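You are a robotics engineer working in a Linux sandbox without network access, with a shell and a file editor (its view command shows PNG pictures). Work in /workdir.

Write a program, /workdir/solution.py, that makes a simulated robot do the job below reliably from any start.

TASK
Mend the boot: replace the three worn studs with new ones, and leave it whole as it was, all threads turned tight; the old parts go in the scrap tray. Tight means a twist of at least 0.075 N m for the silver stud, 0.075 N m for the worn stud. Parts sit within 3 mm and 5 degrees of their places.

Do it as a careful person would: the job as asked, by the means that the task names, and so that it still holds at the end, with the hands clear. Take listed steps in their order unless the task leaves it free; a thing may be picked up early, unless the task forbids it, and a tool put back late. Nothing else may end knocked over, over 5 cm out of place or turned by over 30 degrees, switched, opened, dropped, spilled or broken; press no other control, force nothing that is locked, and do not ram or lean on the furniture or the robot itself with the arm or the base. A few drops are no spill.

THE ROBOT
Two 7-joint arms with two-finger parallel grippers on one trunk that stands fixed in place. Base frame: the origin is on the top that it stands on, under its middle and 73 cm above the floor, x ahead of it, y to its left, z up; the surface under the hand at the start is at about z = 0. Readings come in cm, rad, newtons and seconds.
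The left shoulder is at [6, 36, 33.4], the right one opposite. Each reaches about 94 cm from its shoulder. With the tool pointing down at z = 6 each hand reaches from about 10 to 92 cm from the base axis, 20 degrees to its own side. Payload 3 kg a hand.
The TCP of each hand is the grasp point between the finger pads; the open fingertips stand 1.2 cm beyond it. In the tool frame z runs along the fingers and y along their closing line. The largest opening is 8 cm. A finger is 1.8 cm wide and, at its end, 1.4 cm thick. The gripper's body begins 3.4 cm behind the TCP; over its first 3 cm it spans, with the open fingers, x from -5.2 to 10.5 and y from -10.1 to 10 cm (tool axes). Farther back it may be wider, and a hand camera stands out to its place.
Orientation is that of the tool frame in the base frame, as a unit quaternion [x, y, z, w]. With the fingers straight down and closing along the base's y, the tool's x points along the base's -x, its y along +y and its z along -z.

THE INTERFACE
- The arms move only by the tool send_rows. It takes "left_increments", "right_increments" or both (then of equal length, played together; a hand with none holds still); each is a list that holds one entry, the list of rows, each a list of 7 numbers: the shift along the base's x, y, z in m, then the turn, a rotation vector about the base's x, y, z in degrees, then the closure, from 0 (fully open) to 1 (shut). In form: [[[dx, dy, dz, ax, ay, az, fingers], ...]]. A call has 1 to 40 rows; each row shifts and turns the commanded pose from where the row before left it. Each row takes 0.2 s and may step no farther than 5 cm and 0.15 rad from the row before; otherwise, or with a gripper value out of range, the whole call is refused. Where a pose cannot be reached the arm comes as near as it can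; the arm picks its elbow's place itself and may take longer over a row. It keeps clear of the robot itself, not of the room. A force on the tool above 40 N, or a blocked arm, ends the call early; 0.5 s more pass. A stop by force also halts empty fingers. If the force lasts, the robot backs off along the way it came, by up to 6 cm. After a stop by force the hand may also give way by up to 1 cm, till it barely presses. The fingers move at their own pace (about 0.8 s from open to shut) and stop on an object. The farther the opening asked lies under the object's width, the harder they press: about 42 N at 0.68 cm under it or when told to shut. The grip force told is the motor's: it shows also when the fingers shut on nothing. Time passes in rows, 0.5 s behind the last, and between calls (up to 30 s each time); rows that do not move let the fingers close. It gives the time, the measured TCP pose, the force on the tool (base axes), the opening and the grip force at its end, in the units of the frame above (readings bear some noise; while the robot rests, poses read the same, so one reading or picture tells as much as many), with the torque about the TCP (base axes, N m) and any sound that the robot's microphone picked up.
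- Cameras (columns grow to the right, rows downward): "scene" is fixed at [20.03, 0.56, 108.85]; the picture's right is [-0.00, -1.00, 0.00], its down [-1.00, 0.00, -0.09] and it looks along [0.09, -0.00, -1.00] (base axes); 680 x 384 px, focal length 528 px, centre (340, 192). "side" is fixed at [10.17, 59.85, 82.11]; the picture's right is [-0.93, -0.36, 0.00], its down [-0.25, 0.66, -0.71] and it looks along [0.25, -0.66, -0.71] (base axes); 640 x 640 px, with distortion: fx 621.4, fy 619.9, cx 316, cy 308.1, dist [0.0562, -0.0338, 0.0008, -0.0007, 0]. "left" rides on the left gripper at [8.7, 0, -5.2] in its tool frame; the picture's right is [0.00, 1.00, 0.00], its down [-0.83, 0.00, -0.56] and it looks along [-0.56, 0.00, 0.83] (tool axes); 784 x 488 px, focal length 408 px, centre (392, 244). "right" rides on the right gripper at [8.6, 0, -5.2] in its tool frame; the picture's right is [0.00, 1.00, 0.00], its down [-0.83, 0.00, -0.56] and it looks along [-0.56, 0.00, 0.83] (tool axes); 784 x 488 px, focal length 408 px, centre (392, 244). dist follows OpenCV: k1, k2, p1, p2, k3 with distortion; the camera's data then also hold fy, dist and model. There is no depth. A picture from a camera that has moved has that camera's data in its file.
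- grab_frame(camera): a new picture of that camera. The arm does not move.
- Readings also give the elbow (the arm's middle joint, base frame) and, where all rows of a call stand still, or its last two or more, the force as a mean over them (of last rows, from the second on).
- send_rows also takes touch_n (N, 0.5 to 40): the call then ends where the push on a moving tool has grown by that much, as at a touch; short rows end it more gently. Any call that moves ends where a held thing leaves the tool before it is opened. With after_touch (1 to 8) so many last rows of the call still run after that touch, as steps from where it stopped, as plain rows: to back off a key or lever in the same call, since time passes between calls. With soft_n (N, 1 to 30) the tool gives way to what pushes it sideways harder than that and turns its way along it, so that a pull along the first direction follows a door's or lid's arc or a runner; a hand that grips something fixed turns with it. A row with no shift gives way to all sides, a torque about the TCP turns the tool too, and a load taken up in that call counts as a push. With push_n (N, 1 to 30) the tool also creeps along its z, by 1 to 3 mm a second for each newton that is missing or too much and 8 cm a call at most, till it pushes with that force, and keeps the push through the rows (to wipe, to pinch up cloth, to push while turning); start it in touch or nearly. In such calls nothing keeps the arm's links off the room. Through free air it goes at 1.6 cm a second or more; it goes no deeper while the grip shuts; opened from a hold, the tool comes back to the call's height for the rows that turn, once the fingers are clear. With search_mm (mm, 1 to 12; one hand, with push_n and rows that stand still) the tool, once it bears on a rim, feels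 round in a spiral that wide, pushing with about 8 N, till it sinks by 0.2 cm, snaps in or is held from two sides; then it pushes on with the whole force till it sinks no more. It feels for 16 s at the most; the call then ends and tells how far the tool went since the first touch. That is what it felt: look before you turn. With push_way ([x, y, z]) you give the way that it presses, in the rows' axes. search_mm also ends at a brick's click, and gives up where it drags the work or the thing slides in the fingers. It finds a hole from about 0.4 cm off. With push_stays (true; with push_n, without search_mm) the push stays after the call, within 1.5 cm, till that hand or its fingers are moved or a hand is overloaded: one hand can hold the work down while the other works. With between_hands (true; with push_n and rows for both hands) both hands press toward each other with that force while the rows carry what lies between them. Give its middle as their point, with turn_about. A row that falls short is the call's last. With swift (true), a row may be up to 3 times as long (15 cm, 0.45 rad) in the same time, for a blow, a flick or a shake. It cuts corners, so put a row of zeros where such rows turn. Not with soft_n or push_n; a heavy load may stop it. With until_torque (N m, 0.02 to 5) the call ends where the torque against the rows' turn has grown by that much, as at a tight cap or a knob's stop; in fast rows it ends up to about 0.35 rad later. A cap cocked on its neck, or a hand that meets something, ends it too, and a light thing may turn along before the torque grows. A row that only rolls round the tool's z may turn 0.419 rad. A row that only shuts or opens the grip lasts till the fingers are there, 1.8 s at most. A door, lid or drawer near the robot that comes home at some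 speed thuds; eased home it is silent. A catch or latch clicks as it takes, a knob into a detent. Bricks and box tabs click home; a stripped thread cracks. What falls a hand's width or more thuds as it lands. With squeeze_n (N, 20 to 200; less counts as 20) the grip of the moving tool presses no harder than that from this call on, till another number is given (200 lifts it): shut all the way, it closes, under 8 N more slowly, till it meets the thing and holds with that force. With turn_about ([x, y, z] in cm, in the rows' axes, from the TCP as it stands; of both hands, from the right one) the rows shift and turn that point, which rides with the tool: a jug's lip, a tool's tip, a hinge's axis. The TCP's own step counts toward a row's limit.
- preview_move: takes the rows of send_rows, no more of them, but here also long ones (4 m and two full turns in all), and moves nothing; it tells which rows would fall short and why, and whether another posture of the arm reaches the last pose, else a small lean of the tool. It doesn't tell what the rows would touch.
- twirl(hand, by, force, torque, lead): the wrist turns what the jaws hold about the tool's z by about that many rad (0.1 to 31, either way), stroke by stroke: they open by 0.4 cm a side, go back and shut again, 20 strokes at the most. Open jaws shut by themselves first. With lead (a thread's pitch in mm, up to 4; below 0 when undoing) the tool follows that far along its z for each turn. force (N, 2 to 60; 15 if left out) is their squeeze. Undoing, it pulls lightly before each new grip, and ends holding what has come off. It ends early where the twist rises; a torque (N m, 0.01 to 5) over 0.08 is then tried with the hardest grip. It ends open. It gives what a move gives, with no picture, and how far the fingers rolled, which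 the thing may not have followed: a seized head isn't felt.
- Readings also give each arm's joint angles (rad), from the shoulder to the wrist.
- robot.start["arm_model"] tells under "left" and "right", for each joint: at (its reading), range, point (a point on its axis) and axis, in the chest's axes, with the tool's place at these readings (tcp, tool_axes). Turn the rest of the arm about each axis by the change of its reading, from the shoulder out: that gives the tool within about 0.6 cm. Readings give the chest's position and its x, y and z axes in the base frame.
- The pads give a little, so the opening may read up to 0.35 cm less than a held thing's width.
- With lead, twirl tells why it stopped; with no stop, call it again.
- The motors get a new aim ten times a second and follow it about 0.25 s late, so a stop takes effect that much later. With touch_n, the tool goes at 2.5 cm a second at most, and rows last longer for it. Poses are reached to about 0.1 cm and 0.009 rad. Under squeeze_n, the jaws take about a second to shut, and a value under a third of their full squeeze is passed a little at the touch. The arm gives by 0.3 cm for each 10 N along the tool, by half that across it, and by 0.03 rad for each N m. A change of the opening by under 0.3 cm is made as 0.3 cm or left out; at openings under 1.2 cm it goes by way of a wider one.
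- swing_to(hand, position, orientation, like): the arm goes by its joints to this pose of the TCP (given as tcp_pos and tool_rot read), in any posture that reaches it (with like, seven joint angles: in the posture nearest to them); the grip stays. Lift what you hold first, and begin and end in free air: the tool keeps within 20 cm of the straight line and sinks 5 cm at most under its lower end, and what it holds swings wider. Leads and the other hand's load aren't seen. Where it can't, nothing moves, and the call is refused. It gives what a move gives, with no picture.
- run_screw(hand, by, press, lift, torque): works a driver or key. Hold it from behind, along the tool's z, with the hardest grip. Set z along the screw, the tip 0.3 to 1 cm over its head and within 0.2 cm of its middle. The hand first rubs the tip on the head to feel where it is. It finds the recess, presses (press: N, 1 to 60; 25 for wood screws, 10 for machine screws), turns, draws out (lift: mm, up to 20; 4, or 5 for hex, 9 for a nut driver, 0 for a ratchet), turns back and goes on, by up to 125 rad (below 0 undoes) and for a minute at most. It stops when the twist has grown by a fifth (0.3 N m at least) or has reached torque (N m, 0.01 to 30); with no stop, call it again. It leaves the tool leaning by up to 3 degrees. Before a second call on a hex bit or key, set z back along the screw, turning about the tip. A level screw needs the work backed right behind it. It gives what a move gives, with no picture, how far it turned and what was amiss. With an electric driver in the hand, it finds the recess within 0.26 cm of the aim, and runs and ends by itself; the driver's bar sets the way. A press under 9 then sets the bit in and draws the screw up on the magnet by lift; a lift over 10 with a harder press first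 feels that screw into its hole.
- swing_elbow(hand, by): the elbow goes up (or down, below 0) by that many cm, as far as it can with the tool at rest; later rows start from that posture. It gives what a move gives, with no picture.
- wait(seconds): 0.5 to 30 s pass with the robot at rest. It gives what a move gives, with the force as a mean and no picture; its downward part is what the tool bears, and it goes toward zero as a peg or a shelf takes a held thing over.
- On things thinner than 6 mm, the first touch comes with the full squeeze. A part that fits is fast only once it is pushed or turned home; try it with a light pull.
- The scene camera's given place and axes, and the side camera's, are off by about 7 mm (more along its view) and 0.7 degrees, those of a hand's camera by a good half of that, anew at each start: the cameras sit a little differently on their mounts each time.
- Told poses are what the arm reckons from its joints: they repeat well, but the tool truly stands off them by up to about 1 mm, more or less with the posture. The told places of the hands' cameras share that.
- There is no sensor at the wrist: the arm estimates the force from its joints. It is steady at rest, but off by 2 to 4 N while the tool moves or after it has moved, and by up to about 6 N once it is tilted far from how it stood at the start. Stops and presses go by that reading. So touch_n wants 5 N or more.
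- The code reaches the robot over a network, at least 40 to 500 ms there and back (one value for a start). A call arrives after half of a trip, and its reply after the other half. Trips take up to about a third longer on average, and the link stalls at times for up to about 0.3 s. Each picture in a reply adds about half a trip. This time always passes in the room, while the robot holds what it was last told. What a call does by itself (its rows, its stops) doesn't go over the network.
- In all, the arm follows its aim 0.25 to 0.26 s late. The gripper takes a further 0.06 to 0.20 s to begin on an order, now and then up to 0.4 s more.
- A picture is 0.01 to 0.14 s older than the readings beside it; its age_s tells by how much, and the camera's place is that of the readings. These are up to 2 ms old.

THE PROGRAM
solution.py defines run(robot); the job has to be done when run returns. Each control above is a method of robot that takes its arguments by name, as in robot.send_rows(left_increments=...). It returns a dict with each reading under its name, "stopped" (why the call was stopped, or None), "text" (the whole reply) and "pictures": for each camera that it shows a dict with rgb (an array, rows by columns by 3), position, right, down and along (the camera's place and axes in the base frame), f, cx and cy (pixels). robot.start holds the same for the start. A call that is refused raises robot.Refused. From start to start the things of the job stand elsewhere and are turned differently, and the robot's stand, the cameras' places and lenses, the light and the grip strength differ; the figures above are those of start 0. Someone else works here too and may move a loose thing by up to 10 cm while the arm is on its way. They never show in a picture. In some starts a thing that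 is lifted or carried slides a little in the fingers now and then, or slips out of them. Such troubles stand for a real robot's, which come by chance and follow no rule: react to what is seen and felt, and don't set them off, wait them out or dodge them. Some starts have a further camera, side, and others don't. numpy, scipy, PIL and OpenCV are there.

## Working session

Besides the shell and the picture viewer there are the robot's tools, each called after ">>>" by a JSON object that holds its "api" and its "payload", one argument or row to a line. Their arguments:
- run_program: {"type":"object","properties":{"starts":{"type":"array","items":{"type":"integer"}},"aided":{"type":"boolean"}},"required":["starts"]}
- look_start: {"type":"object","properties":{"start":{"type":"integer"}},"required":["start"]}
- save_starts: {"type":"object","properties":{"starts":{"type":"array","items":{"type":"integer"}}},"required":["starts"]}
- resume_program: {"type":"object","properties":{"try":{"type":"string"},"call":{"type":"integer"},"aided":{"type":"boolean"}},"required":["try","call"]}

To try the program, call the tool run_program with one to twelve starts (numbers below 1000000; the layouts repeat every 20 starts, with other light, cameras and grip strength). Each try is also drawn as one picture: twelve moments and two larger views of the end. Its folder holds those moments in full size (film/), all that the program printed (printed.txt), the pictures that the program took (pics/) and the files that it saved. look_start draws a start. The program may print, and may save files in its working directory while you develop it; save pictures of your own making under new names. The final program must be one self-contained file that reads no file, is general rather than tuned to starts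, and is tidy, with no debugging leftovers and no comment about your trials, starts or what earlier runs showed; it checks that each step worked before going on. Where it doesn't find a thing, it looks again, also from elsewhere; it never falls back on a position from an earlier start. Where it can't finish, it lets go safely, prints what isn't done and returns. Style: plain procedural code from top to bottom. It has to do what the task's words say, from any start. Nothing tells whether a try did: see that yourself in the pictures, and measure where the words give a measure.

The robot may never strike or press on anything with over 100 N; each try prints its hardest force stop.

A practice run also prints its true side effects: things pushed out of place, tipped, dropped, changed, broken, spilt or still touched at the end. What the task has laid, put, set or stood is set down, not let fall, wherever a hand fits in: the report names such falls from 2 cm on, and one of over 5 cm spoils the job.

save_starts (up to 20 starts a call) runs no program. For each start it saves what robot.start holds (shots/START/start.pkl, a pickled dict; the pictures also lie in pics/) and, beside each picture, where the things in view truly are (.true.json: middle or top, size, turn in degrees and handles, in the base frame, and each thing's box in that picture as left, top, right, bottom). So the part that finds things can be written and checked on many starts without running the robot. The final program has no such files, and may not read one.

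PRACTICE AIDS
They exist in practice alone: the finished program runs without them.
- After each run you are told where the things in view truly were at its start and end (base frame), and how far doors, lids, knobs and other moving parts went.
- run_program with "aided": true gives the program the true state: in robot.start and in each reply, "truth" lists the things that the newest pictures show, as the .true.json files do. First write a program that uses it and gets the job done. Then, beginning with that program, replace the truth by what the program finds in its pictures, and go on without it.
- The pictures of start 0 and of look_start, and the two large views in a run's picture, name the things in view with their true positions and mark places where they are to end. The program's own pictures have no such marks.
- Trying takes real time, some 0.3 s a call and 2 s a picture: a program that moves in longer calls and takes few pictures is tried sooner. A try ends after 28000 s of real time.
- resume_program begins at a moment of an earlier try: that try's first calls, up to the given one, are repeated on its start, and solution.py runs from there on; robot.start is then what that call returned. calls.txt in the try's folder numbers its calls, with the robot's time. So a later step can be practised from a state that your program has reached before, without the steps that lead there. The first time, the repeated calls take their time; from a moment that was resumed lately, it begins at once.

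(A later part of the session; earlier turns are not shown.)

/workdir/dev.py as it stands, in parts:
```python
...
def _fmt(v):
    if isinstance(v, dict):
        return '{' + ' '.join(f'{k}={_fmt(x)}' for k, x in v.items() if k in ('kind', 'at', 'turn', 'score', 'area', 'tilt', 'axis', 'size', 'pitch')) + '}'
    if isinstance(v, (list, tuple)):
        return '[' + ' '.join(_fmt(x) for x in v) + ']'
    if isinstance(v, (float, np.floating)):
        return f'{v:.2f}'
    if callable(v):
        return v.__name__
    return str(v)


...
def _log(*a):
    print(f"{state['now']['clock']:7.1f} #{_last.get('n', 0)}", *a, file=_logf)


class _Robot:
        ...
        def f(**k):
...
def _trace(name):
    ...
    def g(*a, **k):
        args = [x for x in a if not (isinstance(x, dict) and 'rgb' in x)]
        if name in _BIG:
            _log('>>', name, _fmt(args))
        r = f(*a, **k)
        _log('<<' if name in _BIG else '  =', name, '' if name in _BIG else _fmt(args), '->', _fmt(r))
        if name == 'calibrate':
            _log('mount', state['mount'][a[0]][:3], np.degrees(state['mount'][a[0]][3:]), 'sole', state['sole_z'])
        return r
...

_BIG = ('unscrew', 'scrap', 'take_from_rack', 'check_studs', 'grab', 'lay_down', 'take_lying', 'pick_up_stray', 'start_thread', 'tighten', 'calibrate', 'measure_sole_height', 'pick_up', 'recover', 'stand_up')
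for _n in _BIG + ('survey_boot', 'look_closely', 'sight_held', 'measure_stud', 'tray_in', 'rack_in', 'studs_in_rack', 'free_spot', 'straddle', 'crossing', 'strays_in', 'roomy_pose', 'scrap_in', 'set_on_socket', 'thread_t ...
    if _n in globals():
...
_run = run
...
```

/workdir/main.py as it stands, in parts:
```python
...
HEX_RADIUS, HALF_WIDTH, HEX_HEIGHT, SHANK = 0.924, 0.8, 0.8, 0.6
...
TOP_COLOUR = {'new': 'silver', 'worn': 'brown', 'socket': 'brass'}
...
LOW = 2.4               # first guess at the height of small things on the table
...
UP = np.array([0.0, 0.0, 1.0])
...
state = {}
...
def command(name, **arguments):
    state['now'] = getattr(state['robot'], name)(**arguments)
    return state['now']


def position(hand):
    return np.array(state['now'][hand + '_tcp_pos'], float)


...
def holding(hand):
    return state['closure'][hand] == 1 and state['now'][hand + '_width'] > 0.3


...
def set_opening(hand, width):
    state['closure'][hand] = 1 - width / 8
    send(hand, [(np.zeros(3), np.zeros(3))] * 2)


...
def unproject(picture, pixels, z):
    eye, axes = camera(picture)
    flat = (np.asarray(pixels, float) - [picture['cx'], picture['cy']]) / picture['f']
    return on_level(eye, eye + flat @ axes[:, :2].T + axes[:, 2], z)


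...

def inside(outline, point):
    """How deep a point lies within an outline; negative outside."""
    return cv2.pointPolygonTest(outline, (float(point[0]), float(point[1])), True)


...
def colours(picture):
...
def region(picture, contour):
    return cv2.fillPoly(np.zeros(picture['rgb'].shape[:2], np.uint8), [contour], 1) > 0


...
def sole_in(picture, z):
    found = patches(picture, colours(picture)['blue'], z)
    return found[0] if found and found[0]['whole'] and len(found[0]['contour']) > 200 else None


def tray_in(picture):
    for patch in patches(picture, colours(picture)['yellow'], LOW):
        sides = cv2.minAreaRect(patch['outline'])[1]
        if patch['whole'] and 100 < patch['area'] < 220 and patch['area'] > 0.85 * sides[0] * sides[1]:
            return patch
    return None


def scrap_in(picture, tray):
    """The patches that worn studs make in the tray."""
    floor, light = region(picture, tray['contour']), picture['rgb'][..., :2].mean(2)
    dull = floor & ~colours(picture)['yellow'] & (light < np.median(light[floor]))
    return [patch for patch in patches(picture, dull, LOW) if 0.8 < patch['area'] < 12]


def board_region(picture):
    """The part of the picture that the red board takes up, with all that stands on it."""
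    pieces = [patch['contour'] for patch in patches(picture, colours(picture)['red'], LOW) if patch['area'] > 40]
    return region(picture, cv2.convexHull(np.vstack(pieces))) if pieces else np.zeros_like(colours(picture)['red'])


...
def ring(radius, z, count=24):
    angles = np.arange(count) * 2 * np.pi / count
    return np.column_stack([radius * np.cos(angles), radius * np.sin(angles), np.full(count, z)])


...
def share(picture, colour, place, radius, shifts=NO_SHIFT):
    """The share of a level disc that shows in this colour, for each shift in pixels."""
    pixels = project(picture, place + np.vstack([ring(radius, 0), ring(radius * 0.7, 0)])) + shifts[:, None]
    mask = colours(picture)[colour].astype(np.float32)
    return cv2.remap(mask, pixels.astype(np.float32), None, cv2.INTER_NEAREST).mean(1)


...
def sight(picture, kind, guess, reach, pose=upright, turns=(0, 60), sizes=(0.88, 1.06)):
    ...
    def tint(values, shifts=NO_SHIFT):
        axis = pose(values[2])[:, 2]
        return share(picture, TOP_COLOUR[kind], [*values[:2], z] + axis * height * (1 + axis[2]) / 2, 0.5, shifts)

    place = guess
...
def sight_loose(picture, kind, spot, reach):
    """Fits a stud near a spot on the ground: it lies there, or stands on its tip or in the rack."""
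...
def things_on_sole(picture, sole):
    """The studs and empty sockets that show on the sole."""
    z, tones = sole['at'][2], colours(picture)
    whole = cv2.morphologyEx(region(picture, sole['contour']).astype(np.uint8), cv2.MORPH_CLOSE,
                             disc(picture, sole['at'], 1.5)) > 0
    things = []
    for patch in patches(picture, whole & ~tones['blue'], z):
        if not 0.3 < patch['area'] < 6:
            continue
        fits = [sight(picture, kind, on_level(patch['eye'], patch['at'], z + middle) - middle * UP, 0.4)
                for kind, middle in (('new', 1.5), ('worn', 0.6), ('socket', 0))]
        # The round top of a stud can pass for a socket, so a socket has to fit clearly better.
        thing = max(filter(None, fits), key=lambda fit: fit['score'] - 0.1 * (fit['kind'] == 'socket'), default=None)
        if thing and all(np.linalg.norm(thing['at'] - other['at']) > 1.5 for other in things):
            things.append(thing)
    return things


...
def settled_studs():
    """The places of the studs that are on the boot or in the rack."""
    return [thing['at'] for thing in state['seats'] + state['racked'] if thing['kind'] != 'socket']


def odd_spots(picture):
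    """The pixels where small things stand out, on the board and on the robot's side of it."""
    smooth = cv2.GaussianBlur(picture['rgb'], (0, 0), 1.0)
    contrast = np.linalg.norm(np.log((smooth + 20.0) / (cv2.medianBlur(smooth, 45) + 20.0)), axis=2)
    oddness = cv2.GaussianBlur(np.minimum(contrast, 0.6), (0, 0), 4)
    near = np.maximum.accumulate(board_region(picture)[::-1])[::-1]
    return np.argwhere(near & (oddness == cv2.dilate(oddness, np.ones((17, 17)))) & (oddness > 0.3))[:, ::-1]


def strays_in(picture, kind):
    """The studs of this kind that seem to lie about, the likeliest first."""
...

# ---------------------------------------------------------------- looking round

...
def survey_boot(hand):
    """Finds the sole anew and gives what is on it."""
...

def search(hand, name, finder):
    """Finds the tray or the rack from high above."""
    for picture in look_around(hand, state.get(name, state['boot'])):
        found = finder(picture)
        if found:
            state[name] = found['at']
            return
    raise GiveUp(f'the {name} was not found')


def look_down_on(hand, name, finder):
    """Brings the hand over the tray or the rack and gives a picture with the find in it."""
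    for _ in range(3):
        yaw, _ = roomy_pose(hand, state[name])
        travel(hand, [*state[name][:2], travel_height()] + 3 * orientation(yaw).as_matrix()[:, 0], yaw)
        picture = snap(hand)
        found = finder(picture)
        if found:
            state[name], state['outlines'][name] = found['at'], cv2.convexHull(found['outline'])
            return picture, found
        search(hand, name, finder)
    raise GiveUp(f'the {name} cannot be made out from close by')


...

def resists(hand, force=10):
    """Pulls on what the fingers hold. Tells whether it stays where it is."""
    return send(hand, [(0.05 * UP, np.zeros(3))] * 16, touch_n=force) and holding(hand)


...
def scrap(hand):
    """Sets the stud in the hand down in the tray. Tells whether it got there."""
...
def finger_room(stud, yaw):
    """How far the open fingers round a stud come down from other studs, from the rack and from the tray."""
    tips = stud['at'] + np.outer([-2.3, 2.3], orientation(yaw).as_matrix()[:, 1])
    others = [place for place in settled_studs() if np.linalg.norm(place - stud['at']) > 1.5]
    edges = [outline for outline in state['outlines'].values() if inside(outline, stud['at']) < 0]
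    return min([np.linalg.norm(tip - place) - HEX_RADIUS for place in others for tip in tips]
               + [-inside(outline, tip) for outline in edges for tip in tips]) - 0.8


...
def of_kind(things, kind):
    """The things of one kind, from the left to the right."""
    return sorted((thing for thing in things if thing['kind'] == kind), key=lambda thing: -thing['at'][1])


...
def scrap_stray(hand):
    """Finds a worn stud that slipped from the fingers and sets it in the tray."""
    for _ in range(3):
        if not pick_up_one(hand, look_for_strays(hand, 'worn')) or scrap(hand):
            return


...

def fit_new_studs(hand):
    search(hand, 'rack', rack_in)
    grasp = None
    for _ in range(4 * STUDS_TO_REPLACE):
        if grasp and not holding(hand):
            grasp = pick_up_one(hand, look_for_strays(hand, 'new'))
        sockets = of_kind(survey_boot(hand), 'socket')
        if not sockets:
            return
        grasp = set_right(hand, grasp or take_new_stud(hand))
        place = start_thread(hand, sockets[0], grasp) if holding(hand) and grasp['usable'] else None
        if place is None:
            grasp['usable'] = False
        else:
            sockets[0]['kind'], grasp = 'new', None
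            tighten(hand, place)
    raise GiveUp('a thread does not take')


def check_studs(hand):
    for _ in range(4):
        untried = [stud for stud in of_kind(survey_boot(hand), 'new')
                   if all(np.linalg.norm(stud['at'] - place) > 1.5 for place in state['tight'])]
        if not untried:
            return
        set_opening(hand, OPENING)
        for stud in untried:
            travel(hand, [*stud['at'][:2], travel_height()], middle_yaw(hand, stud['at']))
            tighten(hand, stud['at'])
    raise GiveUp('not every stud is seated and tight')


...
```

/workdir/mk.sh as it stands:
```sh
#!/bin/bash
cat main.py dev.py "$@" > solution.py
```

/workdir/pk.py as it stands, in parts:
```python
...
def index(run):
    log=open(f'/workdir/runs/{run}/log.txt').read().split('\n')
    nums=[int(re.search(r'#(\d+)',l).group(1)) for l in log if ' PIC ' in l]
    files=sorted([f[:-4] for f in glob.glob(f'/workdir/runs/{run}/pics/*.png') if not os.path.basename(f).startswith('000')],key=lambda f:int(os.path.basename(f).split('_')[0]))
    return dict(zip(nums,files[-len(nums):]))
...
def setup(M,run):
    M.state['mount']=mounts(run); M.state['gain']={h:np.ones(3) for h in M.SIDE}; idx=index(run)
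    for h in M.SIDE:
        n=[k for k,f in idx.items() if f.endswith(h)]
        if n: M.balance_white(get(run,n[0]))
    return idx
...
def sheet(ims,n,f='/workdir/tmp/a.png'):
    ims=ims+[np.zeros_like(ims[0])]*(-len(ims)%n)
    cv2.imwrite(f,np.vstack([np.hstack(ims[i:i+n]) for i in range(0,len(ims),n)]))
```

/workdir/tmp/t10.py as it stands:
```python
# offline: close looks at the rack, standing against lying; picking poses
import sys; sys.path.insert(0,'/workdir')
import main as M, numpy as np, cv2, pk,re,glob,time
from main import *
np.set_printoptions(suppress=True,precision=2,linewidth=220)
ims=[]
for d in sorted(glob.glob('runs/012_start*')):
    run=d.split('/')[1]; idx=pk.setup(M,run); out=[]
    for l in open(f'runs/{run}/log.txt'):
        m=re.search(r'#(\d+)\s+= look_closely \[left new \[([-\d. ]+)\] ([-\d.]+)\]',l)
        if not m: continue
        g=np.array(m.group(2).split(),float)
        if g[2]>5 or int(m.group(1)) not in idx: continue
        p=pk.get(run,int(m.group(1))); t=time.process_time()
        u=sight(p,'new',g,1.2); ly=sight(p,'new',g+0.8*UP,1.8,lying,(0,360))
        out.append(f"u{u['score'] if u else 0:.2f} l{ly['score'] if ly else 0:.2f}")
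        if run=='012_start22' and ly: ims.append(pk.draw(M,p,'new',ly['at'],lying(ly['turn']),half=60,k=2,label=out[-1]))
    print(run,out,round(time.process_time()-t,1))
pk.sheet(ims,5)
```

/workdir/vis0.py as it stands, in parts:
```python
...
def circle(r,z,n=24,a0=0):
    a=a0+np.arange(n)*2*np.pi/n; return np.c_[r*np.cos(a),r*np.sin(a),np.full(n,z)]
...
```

View /workdir/tmp/a.png

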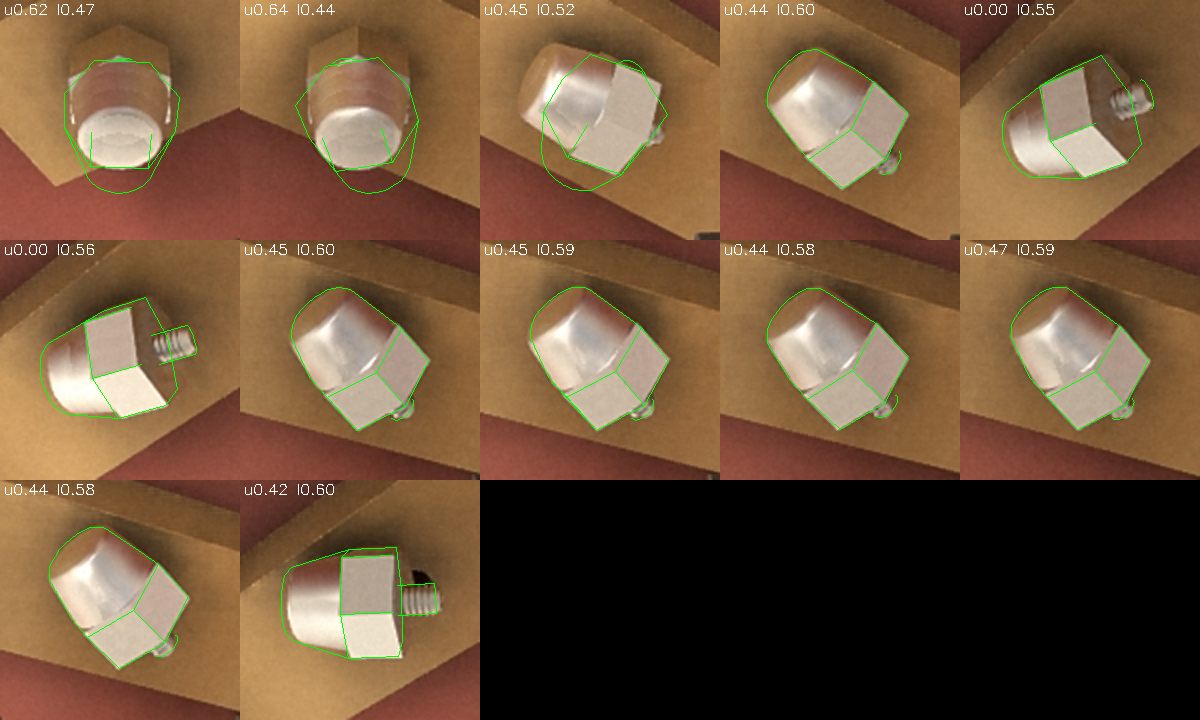

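```bash
cd /workdir && python - <<'EOF'
s=open('main.py').read()
a="""        return share(picture, TOP_COLOUR[kind], [*values[:2], z] + axis * height * (1 + axis[2]) / 2, 0.5, shifts)
"""
b="""        top = axis * height if axis[2] > 0.5 else axis * HEX_HEIGHT / 2 + HALF_WIDTH * UP
        return share(picture, TOP_COLOUR[kind], [*values[:2], z] + top, 0.5, shifts)
"""
assert a in s
open('main.py','w').write(s.replace(a,b))
EOF
python tmp/t10.py
cat > tmp/t11.py <<'EOF'
import sys; sys.path.insert(0,'/workdir')
import main as M, numpy as np, cv2, pk,re,glob,time,ast
from main import *
np.set_printoptions(suppress=True,precision=2,linewidth=220)
for run in [f'010_start{s}' for s in (10,11,12,13,14,15,16,6)]:
    idx=pk.setup(M,run); ks=list(idx)
    state['sole_z']=16.7; state['outlines']={}; state['racked']=[]
    log=open(f'runs/{run}/log.txt').read()
    p=pk.get(run,ks[1]); sole=sole_in(p,16.7); state['sole']=cv2.convexHull(sole['outline']); state['seats']=things_on_sole(p,sole)
    print(run,len(state['seats']),[l for l in log.split('\n') if l.startswith('DROP')][-1][30:])
    for k in ks[-3:]:
        p=pk.get(run,k); t=time.process_time()
        for kind in ('new','worn'):
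            state['outlines']['tray']=(ring(7,0,8)[:,:2]+[32,sole['at'][1]+25]).astype(np.float32)
            print('   ',kind,[(s['at'].round(1).tolist(),'L' if s['lies'] else 'U',round(s['score'],2)) for s in strays_in(p,kind)],round(time.process_time()-t,1))
EOF
python tmp/t11.py
```

```text
< truncated: earlier output is in /tmp/bash_jobs.1000/2cee2bbc3149/stdout >
loat64(0.43))] 25.4
    new [([29.8, -22.1, 2.4], 'L', np.float64(0.65))] 9.7
    worn [([26.4, 10.2, 2.4], 'L', np.float64(0.66)), ([35.7, -0.7, 2.4], 'L', np.float64(0.65)), ([36.9, -2.4, 2.4], 'L', np.float64(0.64)), ([37.4, 19.0, 2.4], 'L', np.float64(0.63)), ([26.5, 18.9, 2.4], 'L', np.float64(0.6)), ([32.3, -4.3, 2.4], 'L', np.float64(0.58)), ([37.6, 10.0, 2.4], 'L', np.float64(0.55)), ([49.5, 30.3, 2.4], 'L', np.float64(0.53)), ([38.7, 14.4, 2.4], 'L', np.float64(0.5)), ([22.2, 30.4, 2.4], 'L', np.float64(0.48)), ([42.6, 30.3, 2.4], 'L', np.float64(0.46)), ([32.5, 30.4, 2.4], 'L', np.float64(0.46)), ([25.1, 30.4, 2.4], 'L', np.float64(0.45)), ([29.4, 30.5, 2.4], 'L', np.float64(0.43))] 18.6
010_start12 6 [('s', [32.5, 9.8, 17.9], 0, -90.0), ('s', [33.0, -23.1, 2.0], 101, 90.0), ('s', [44.9, -3.9, 2.0], 101, -41.0)]
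    new [([44.4, -4.4, 2.2], 'U', np.float64(0.76)), ([32.9, -22.9, 2.2], 'U', np.float64(0.69)), ([32.5, 9.2, 17.5], 'L', np.float64(0.46)), ([19.3, -18.9, 2.2], 'U', np.float64(0.46)), ([32.5, 9.7, 17.5], 'L', np.float64(0.43))] 11.0
    worn [([49.4, -36.6, 2.4], 'L', np.float64(0.56)), ([40.5, -20.1, 2.4], 'L', np.float64(0.51)), ([40.5, -18.4, 2.4], 'L', np.float64(0.5)), ([29.8, 9.1, 17.5], 'L', np.float64(0.45)), ([38.1, -20.0, 2.4], 'L', np.float64(0.42))] 21.7
    new [([32.8, -22.8, 2.2], 'U', np.float64(0.7)), ([32.5, 9.7, 17.3], 'U', np.float64(0.69)), ([32.5, 9.8, 17.3], 'U', np.float64(0.63)), ([32.0, 13.6, 17.5], 'L', np.float64(0.58)), ([31.9, 14.3, 17.5], 'L', np.float64(0.54)), ([39.2, -2.4, 17.5], 'L', np.float64(0.47)), ([19.4, 25.6, 2.2], 'U', np.float64(0.43)), ([19.3, -17.7, 2.2], 'U', np.float64(0.42))] 17.6
    worn [([26.3, 34.1, 2.4], 'L', np.float64(0.67)), ([26.3, 25.8, 2.4], 'L', np.float64(0.61)), ([37.6, 34.3, 2.4], 'L', np.float64(0.59)), ([27.1, 23.6, 2.4], 'L', np.float64(0.52)), ([25.3, -17.9, 2.2], 'U', np.float64(0.5)), ([37.9, -4.3, 17.5], 'L', np.float64(0.5)), ([40.7, -18.0, 2.2], 'U', np.float64(0.49)), ([30.7, 16.0, 17.3], 'U', np.float64(0.48)), ([34.6, 17.8, 17.5], 'L', np.float64(0.46)), ([25.4, -20.1, 2.4], 'L', np.float64(0.46)), ([35.5, -17.2, 2.4], 'L', np.float64(0.44)), ([32.6, -18.0, 2.2], 'U', np.float64(0.43)), ([19.0, 27.0, 2.4], 'L', np.float64(0.42))] 31.3
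    new [([32.5, 9.7, 17.3], 'U', np.float64(0.62)), ([32.9, -22.6, 2.2], 'U', np.float64(0.61)), ([38.6, 3.3, 17.5], 'L', np.float64(0.58)), ([31.8, -4.4, 17.5], 'L', np.float64(0.48)), ([31.3, -7.8, 17.5], 'L', np.float64(0.44))] 12.0
    worn [([31.4, 2.1, 17.5], 'L', np.float64(0.68)), ([26.5, 33.8, 2.4], 'L', np.float64(0.65)), ([26.3, 25.3, 2.4], 'L', np.float64(0.62)), ([37.6, 34.0, 2.4], 'L', np.float64(0.61)), ([37.8, 25.4, 2.4], 'L', np.float64(0.58)), ([48.6, 43.8, 2.4], 'L', np.float64(0.56)), ([21.0, 44.6, 2.4], 'L', np.float64(0.49)), ([25.4, -17.4, 2.4], 'L', np.float64(0.48)), ([27.2, -18.1, 2.4], 'L', np.float64(0.46)), ([25.4, -19.7, 2.4], 'L', np.float64(0.45)), ([28.3, -16.3, 2.4], 'L', np.float64(0.44)), ([18.9, -18.3, 2.4], 'L', np.float64(0.44)), ([30.8, -5.9, 17.5], 'L', np.float64(0.42)), ([30.8, -6.0, 17.5], 'L', np.float64(0.42))] 22.6
010_start13 6 s', [16.5, -0.4, 0.8], 90, -173.0), ('s', [32.7, -25.4, 2.4], 0, -98.0), ('s', [43.4, -6.5, 2.0], 90, 160.0)]
    new [([32.6, -25.4, 2.2], 'U', np.float64(0.77)), ([17.0, -1.3, 2.2], 'U', np.float64(0.68)), ([32.3, 4.6, 17.5], 'L', np.float64(0.52)), ([32.1, 3.2, 17.5], 'L', np.float64(0.51)), ([19.4, -28.2, 2.2], 'U', np.float64(0.44))] 9.5
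    worn [([37.5, 24.0, 2.4], 'L', np.float64(0.6)), ([25.7, 22.9, 2.4], 'L', np.float64(0.58)), ([29.7, 2.8, 17.5], 'L', np.float64(0.55)), ([26.8, 13.7, 2.4], 'L', np.float64(0.54)), ([34.2, 7.9, 17.5], 'L', np.float64(0.51)), ([40.4, -29.9, 2.4], 'L', np.float64(0.5)), ([40.6, -27.8, 2.2], 'U', np.float64(0.5)), ([25.2, -27.9, 2.2], 'U', np.float64(0.49)), ([25.4, -29.9, 2.4], 'L', np.float64(0.47)), ([37.0, -27.8, 2.2], 'U', np.float64(0.43)), ([19.6, 16.8, 2.2], 'U', np.float64(0.43))]
Still running in the background as job /tmp/bash_jobs.1000/2cee2bbc3149 (pid 4339).
```

```bash
cd /workdir && kill -- -$(cat /tmp/bash_jobs.1000/2cee2bbc3149/pid); head -12 /tmp/bash_jobs.1000/2cee2bbc3149/stdout | cut -c1-250; python - <<'EOF'
import sys; sys.path.insert(0,'/workdir')
import main as M, numpy as np, cv2, pk
ims=[]
for run in ('012_start22','012_start28','012_start37','012_start33'):
    idx=pk.setup(M,run)
    import re
    ns=[int(re.search(r'#(\d+)',l).group(1)) for l in open(f'runs/{run}/log.txt') if '= survey_boot [right' in l]
    p=pk.get(run,ns[-2]); ims.append(p['rgb'][:350,:,::-1])
pk.sheet(ims,2)
EOF
```

```text
012_start22 ['u0.62 l0.46', 'u0.64 l0.45', 'u0.45 l0.52', 'u0.44 l0.60', 'u0.00 l0.55', 'u0.00 l0.56', 'u0.45 l0.60', 'u0.45 l0.59', 'u0.44 l0.58', 'u0.47 l0.59', 'u0.44 l0.58', 'u0.42 l0.60'] 3.6
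012_start23 ['u0.65 l0.50', 'u0.64 l0.48', 'u0.59 l0.43'] 4.4
012_start26 ['u0.62 l0.47', 'u0.63 l0.47', 'u0.60 l0.45', 'u0.59 l0.45'] 3.3
012_start28 ['u0.61 l0.47', 'u0.61 l0.46', 'u0.64 l0.49'] 4.0
012_start29 ['u0.60 l0.50', 'u0.64 l0.44', 'u0.60 l0.44'] 3.9
012_start32 ['u0.59 l0.47', 'u0.62 l0.44', 'u0.59 l0.43'] 3.5
012_start33 ['u0.64 l0.46', 'u0.63 l0.48', 'u0.60 l0.45'] 4.1
012_start34 ['u0.59 l0.48', 'u0.62 l0.47', 'u0.56 l0.44'] 3.9
012_start35 ['u0.61 l0.49', 'u0.65 l0.45', 'u0.58 l0.44'] 3.8
012_start37 ['u0.59 l0.45', 'u0.61 l0.48', 'u0.56 l0.43'] 4.2
012_start38 ['u0.61 l0.43', 'u0.66 l0.48', 'u0.63 l0.45'] 2.7
012_start39 ['u0.66 l0.45', 'u0.67 l0.47', 'u0.63 l0.44'] 4.7
```

View /workdir/tmp/a.png

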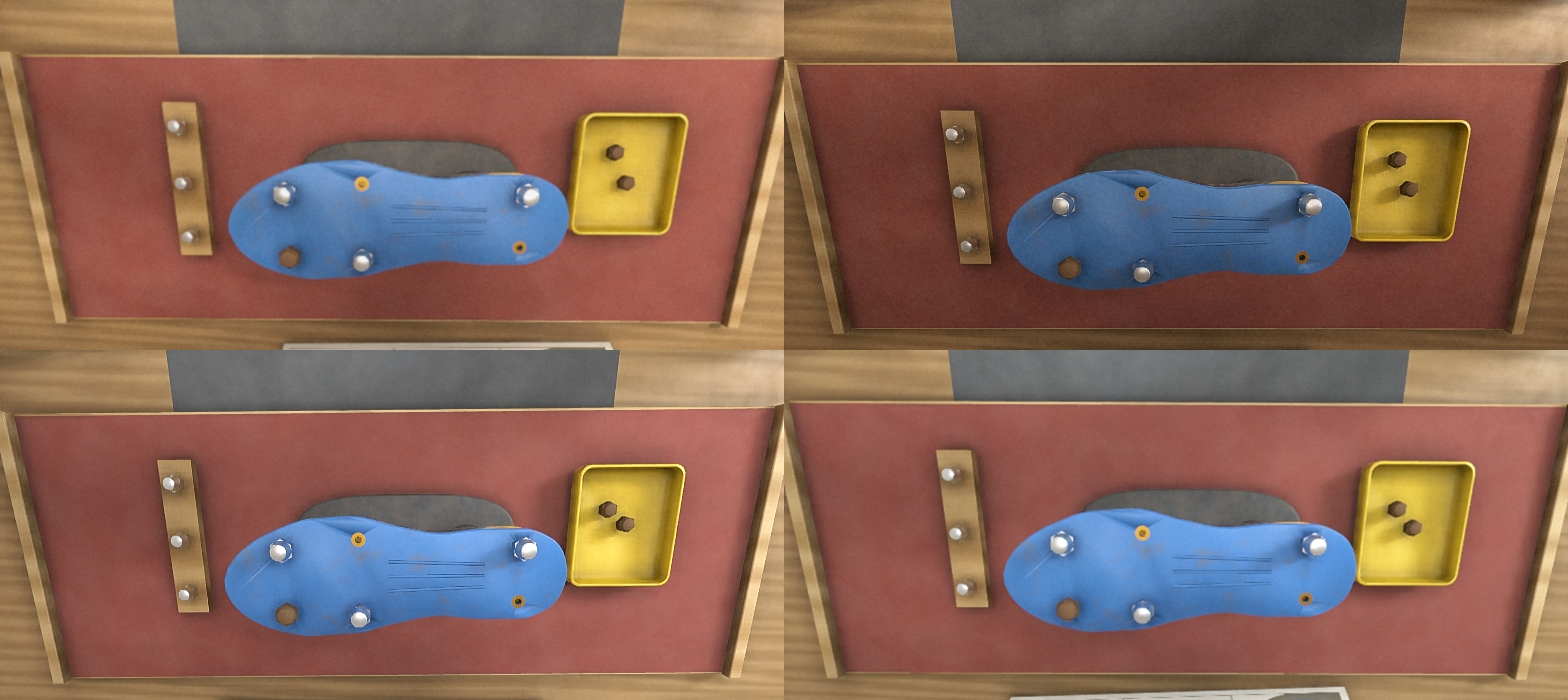

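```bash
cd /workdir && cat > tmp/t12.py <<'EOF'
import sys; sys.path.insert(0,'/workdir')
import main as M, numpy as np, cv2, pk,re,glob,time,ast
from main import *
np.set_printoptions(suppress=True,precision=2,linewidth=220)
def odd(picture):
    smooth = cv2.GaussianBlur(picture['rgb'], (0, 0), 1.0)
    med=cv2.medianBlur(smooth, 45)
    excess=np.log((smooth + 20.0) / (med + 20.0))
    contrast = np.linalg.norm(excess, axis=2)
    t=colours(picture)
    out={}
    for kind,mask in (('new',np.ones_like(t['red'])),('worn',t['brown']&~t['yellow']&(excess[...,1]<0.12))):
        o = cv2.GaussianBlur(np.minimum(contrast, 0.6)*mask, (0, 0), 4)
        near = np.maximum.accumulate(board_region(picture)[::-1])[::-1]
        out[kind]=o,np.argwhere(near & (o == cv2.dilate(o, np.ones((17, 17)))) & (o > (0.3 if kind=='new' else 0.12)))[:, ::-1]
    return out
ims=[]
for run in ('012_start22','012_start28','012_start37','012_start33','012_start38','012_start23'):
    idx=pk.setup(M,run)
    ns=[int(re.search(r'#(\d+)',l).group(1)) for l in open(f'runs/{run}/log.txt') if '= survey_boot [right' in l]
    p=pk.get(run,ns[-2]); t=tray_in(p)
    # paste the worn studs of the tray on the board, the mat and the table
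    sc=scrap_in(p,t)[0]; m=region(p,sc['contour']); ys,xs=np.nonzero(m); rgb=p['rgb'].copy()
    for x,y in ((420,100),(100,200),(400,25),(90,25),(640,290),(420,210)):
        rgb[ys-int(ys.mean())+y,xs-int(xs.mean())+x]=p['rgb'][ys,xs]
    p=dict(p,rgb=rgb); p.pop('colours',None)
    o,pts=odd(p)['worn']; im=rgb[:350,:,::-1].copy()
    for x,y in pts: cv2.circle(im,(int(x),int(y)),12,(0,255,0),1); cv2.putText(im,str(int(o[y,x]*100)),(int(x)+12,int(y)),0,0.4,(255,255,255))
    ims.append(im)
pk.sheet(ims,2)
EOF
python tmp/t12.py
```

```text
(no output)
```

View /workdir/tmp/a.png

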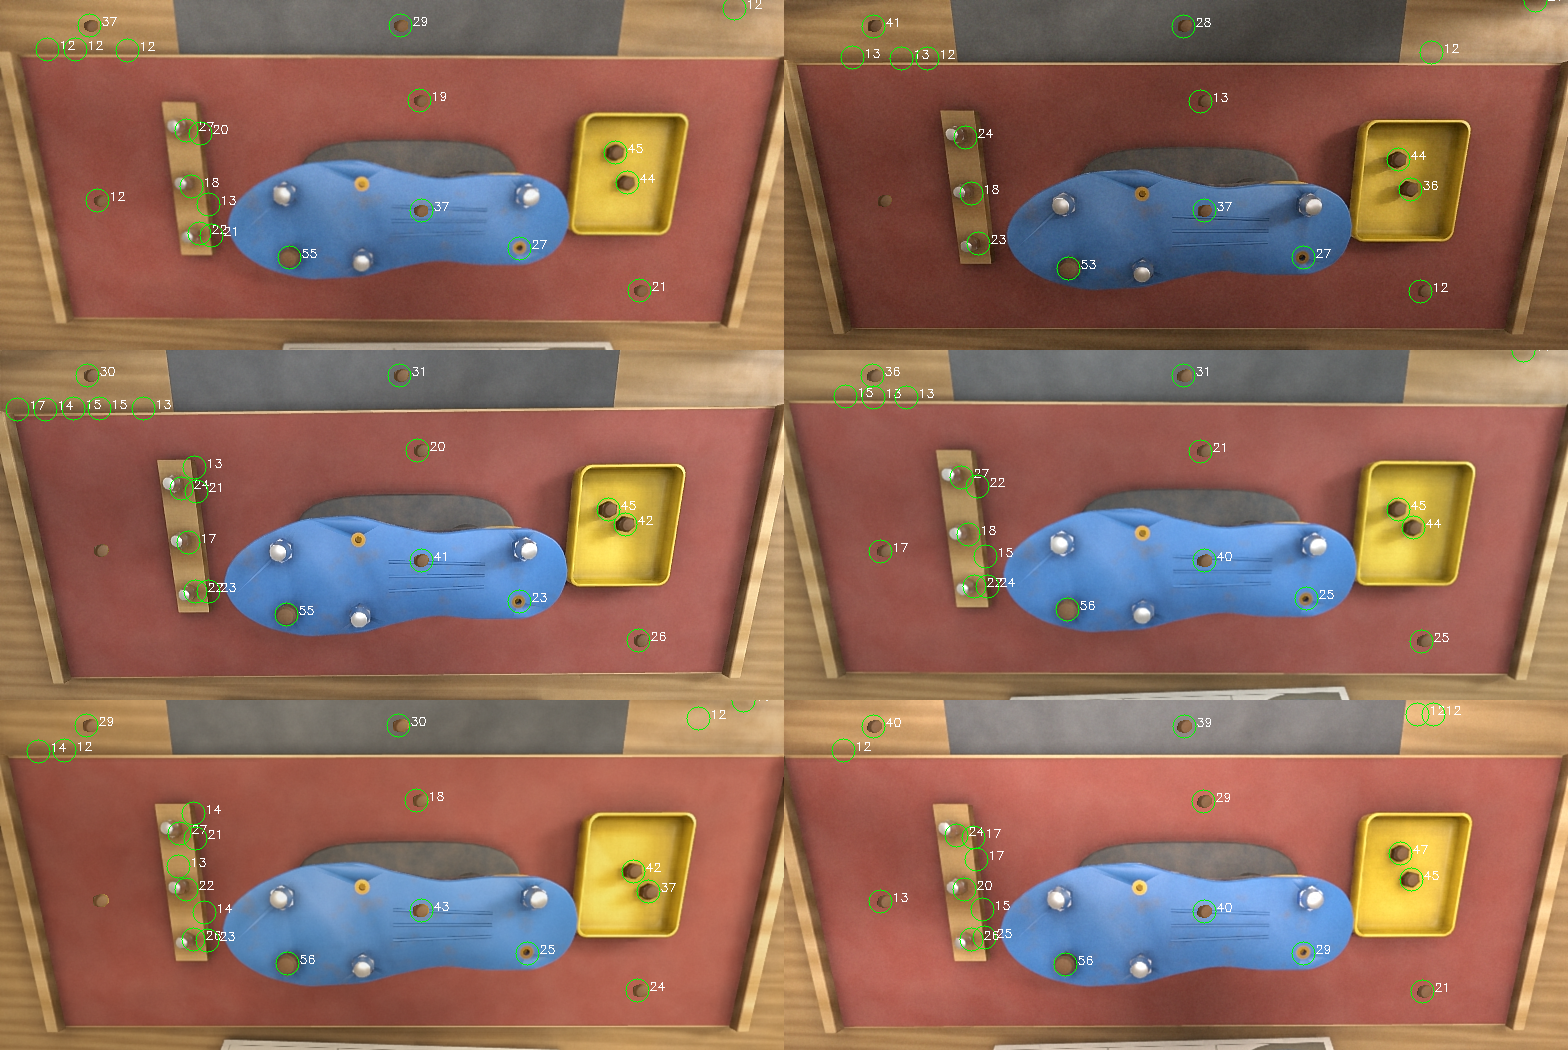

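```bash
cd /workdir && cat > tmp/edit3.py <<'EOF'
s = open('main.py').read()
def rep(a, b, n=1):
    global s
    assert s.count(a) == n, (s.count(a), a)
    s = s.replace(a, b)
def cut(start, end, new):
    global s
    i = s.index(start); j = s.index(end, i)
    s = s[:i] + new + s[j:]
cut("def odd_spots(", "# ---------------------------------------------------------------- looking round", '''def odd_spots(picture, kind):
    """The pixels where a stud of this kind may stand out, on the board and on the robot's side of it."""
    smooth, tones = cv2.GaussianBlur(picture['rgb'], (0, 0), 1.0), colours(picture)
    excess = np.log((smooth + 20.0) / (cv2.medianBlur(smooth, 45) + 20.0))
    contrast, least = np.minimum(np.linalg.norm(excess, axis=2), 0.6), 0.35
    if kind == 'worn':
        contrast, least = contrast * (tones['brown'] & ~tones['yellow'] & (excess[..., 1] < 0.12)), 0.12
    oddness = cv2.GaussianBlur(contrast, (0, 0), 4)
    near = np.maximum.accumulate(board_region(picture)[::-1])[::-1]
    return np.argwhere(near & (oddness == cv2.dilate(oddness, np.ones((17, 17)))) & (oddness > least))[:, ::-1]


def strays_in(picture, kind):
    """The studs of this kind that seem to lie about, the likeliest first."""
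    strays = []
    for pixel in odd_spots(picture, kind):
        spot = unproject(picture, pixel, state['sole_z'] + HALF_WIDTH) - HALF_WIDTH * UP
        if inside(state['sole'], spot) < -0.5:
            spot = unproject(picture, pixel, LOW) - HALF_WIDTH * UP
        if kind == 'worn' and any(inside(outline, spot) > -0.5 for outline in state['outlines'].values()):
            continue
        if all(np.linalg.norm(spot - place) > 1.5 for place in settled_studs()):
            strays.append(sight_loose(picture, kind, spot, 0.6))
    return sorted((stray for stray in strays if stray and stray['score'] > 0.52), key=lambda stray: -stray['score'])


''')
rep('''        if found:
            state[name] = found['at']
            return
''', '''        if found:
            return note(name, found)
''')
rep('''            state[name], state['outlines'][name] = found['at'], cv2.convexHull(found['outline'])
''', '''            note(name, found)
''')
rep('''def search(hand, name, finder):''', '''def note(name, patch):
    state[name], state['outlines'][name] = patch['at'], cv2.convexHull(patch['outline'])


def search(hand, name, finder):''')
rep('''    """Finds a worn stud that slipped from the fingers and sets it in the tray."""
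''', '''    """Finds a worn stud that slipped from the fingers and sets it in the tray."""
    search(hand, 'rack', rack_in)
''')
open('main.py', 'w').write(s)
d = open('dev.py').read()
d = d.replace("'pick_up', 'recover', 'stand_up')", "'pick_up', 'lift', 'set_right', 'scrap_stray', 'take_new_stud', 'check_scrap', 'withdraw')")
d = d.replace("'set_on_socket', 'thread_takes')", "'set_on_socket', 'thread_takes', 'picking_pose', 'sight_loose')").replace("'strays_in', 'roomy_pose', ", "'strays_in', ")
d = d.replace("'size', 'pitch')", "'size', 'pitch', 'lies', 'usable')")
d = d.replace("        r = f(*a, **k)\n        _log(", "        r = f(*a, **k)\n        if name == 'sight_loose' and a[-1] < 1:\n            return r\n        _log(")
open('dev.py', 'w').write(d)
EOF
python tmp/edit3.py && cat > tmp/exp3.py <<'EOF'


# one stud only, with emulated slips
_rng = [None]
_armed = {'left': 0, 'right': 0}
_send, _lift, _unscrew = send, lift, unscrew
_budget = {'left': 1, 'right': 1}
_left = {}


def _arm(hand):
    if _budget[hand] > 0:
        _budget[hand] -= 1
        _left[hand] = _rng[0].uniform(1, 20) if hand == 'left' and _rng[0].uniform() < 0.7 else _rng[0].uniform(20, 40) if hand == 'left' else _rng[0].uniform(0.5, 22)
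        _log('ARMED', hand, _left[hand])


def lift(hand, *a):
    r = _lift(hand, *a)
    if r:
        _arm(hand)
    return r


def unscrew(hand, *a):
    r = _unscrew(hand, *a)
    if r:
        _arm(hand)
    return r


def send(hand, steps, **options):
    if hand in _left and holding(hand):
        lengths = np.cumsum([np.linalg.norm(s[0]) for s in steps])
        if lengths[-1] > _left[hand]:
            k = int(np.searchsorted(lengths, _left[hand])); part = 1 - (lengths[k] - _left.pop(hand)) / np.linalg.norm(steps[k][0])
            _send(hand, steps[:k] + [(steps[k][0] * part, np.array(steps[k][1]) * part)], **options)
            set_opening(hand, 2.1); command('wait', seconds=2); set_opening(hand, 0)
            _log('SLIP', hand, position(hand))
            return True
        _left[hand] -= lengths[-1]
    return _send(hand, steps, **options)


def remove_worn_studs(hand):
    search(hand, 'tray', tray_in)
    worn = of_kind(survey_boot(hand), 'worn')
    worn = worn[_rng[0].integers(3)]
    if unscrew(hand, worn):
        worn['kind'] = 'socket'
        if not scrap(hand):
            scrap_stray(hand)


STUDS_TO_REPLACE = 1


def check_studs(hand):
    pass


def dev_run(robot):
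    global STUDS_TO_REPLACE
    _rng[0] = np.random.default_rng(int(robot.start['pictures']['left']['rgb'].sum() % 100000))
    _run(robot)
EOF
sed -i 's/^def fit_new_studs(hand):/def fit_new_studs(hand):/' main.py && grep -n "STUDS_TO_REPLACE" main.py && ./mk.sh tmp/exp3.py && python -c "import solution" && rm -f log.txt && sed -i 's/for kind in (.new.,.worn.)/for kind in ("new","worn")/; s/round(s\[.score.\],2)/round(float(s["score"]),2)/; s/(10,11,12,13,14,15,16,6)/(10,12,14,16)/' tmp/t11.py && timeout 500 python tmp/t11.py | cut -c1-330
```

```text
13:STUD_COUNT, STUDS_TO_REPLACE = 6, 3
904:    for _ in range(4 * STUDS_TO_REPLACE):
916:    if scrap_count(hand) < STUDS_TO_REPLACE:
918:        if scrap_count(hand) < STUDS_TO_REPLACE:
937:    for _ in range(4 * STUDS_TO_REPLACE):
010_start10 6 [('s', [29.9, -6.4, 2.4], 0, -89.0)]
    new [([29.8, -6.5, 2.2], 'U', 0.71), ([39.3, -18.9, 2.2], 'U', 0.67), ([33.1, -19.0, 2.2], 'U', 0.64), ([30.3, -6.3, 2.4], 'L', 0.61), ([39.7, -19.0, 2.4], 'L', 0.55)] 7.5
    worn [([20.5, -36.4, 2.4], 'L', 0.53)] 9.6
    new [([29.9, -6.4, 2.2], 'U', 0.76), ([39.8, -19.4, 2.4], 'L', 0.57), ([39.8, -19.4, 2.4], 'L', 0.57), ([33.3, -19.2, 2.4], 'L', 0.55), ([39.2, -19.2, 2.2], 'U', 0.55), ([38.6, -19.0, 2.4], 'L', 0.55)] 9.6
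    worn [([33.6, -19.6, 2.4], 'L', 0.61), ([40.5, -19.8, 2.4], 'L', 0.58)] 13.7
    new [([33.2, -20.2, 2.4], 'L', 0.55)] 14.5
    worn [] 18.6
010_start12 6 [('s', [32.5, 9.8, 17.9], 0, -90.0), ('s', [33.0, -23.1, 2.0], 101, 90.0), ('s', [44.9, -3.9, 2.0], 101, -41.0)]
    new [([44.4, -4.4, 2.2], 'U', 0.76), ([32.9, -22.9, 2.2], 'U', 0.69)] 9.1
    worn [] 11.3
    new [([32.8, -22.8, 2.2], 'U', 0.7), ([32.5, 9.7, 17.3], 'U', 0.69), ([32.5, 9.8, 17.3], 'U', 0.63), ([31.9, 14.3, 17.5], 'L', 0.54)] 10.5
    worn [] 16.9
    new [([32.5, 9.7, 17.3], 'U', 0.62), ([32.9, -22.6, 2.2], 'U', 0.61), ([38.6, 3.3, 17.5], 'L', 0.58)] 10.3
    worn [] 13.0
010_start14 6 [('s', [37.1, 1.4, 17.5], 101, 17.0), ('s', [34.0, -21.5, 2.0], 90, 150.0), ('s', [40.5, -24.5, 2.0], 101, 24.0)]
    new [([34.0, -21.5, 2.2], 'U', 0.72), ([40.5, -24.7, 2.2], 'U', 0.69), ([36.6, 1.4, 17.5], 'L', 0.57), ([36.6, 1.4, 17.5], 'L', 0.57), ([32.3, 4.9, 17.5], 'L', 0.53)] 8.4
    worn [] 11.4
    new [([37.5, 1.6, 17.3], 'U', 0.58)] 7.6
    worn [] 11.9
    new [([36.7, 1.2, 17.5], 'L', 0.64), ([37.2, 2.2, 17.3], 'U', 0.54)] 7.1
    worn [] 7.9
010_start16 6 [('s', [30.1, -28.6, 3.2], 90, -113.0)]
    new [([33.0, -29.1, 2.2], 'U', 0.58), ([30.0, -29.1, 2.2], 'U', 0.58), ([38.4, -28.8, 2.4], 'L', 0.54), ([32.2, 4.7, 17.5], 'L', 0.54), ([39.0, -29.6, 2.4], 'L', 0.53), ([39.5, -29.2, 2.4], 'L', 0.52)] 7.2
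    worn [] 9.3
    new [([39.2, -30.0, 2.4], 'L', 0.54), ([39.4, -29.9, 2.4], 'L', 0.53)] 7.9
    worn [([36.4, -18.5, 17.5], 'L', 0.53)] 10.7
    new [] 5.1
    worn [([37.0, 4.8, 2.2], 'U', 0.7), ([37.9, 4.8, 2.4], 'L', 0.62)] 6.5
```

```bash
cd /workdir && python - <<'EOF'
s = open('main.py').read()
def rep(a, b, n=1):
    global s
    assert s.count(a) == n, (s.count(a), a)
    s = s.replace(a, b)
rep('''        if all(np.linalg.norm(spot - place) > 1.5 for place in settled_studs()):
            strays.append(sight_loose(picture, kind, spot, 0.6))
    return sorted((stray for stray in strays if stray and stray['score'] > 0.52), key=lambda stray: -stray['score'])
''','''        stray = apart(spot, settled_studs()) and sight_loose(picture, kind, spot, 0.6)
        if stray and stray['score'] > 0.52 and apart(stray['at'], settled_studs()):
            strays.append(stray)
    return sorted(strays, key=lambda stray: -stray['score'])
''')
rep('''def inside(outline, point):''','''def apart(point, places):
    """Whether a point is more than the width of a stud from all these places."""
    return all(np.linalg.norm(point - place) > 1.5 for place in places)


def inside(outline, point):''')
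rep('''        if thing and all(np.linalg.norm(thing['at'] - other['at']) > 1.5 for other in things):''','''        if thing and apart(thing['at'], [other['at'] for other in things]):''')
rep('''if np.linalg.norm(place - stud['at']) > 1.5]''','''if apart(stud['at'], [place])]''')
rep('''        untried = [stud for stud in of_kind(survey_boot(hand), 'new')
                   if all(np.linalg.norm(stud['at'] - place) > 1.5 for place in state['tight'])]
''','''        untried = [stud for stud in of_kind(survey_boot(hand), 'new') if apart(stud['at'], state['tight'])]
''')
rep("def resists(hand, force=10):","def resists(hand, force=8):")
open('main.py', 'w').write(s)
EOF
./mk.sh tmp/exp3.py && python -c "import solution" && rm -f log.txt
```

```text
(no output)
```

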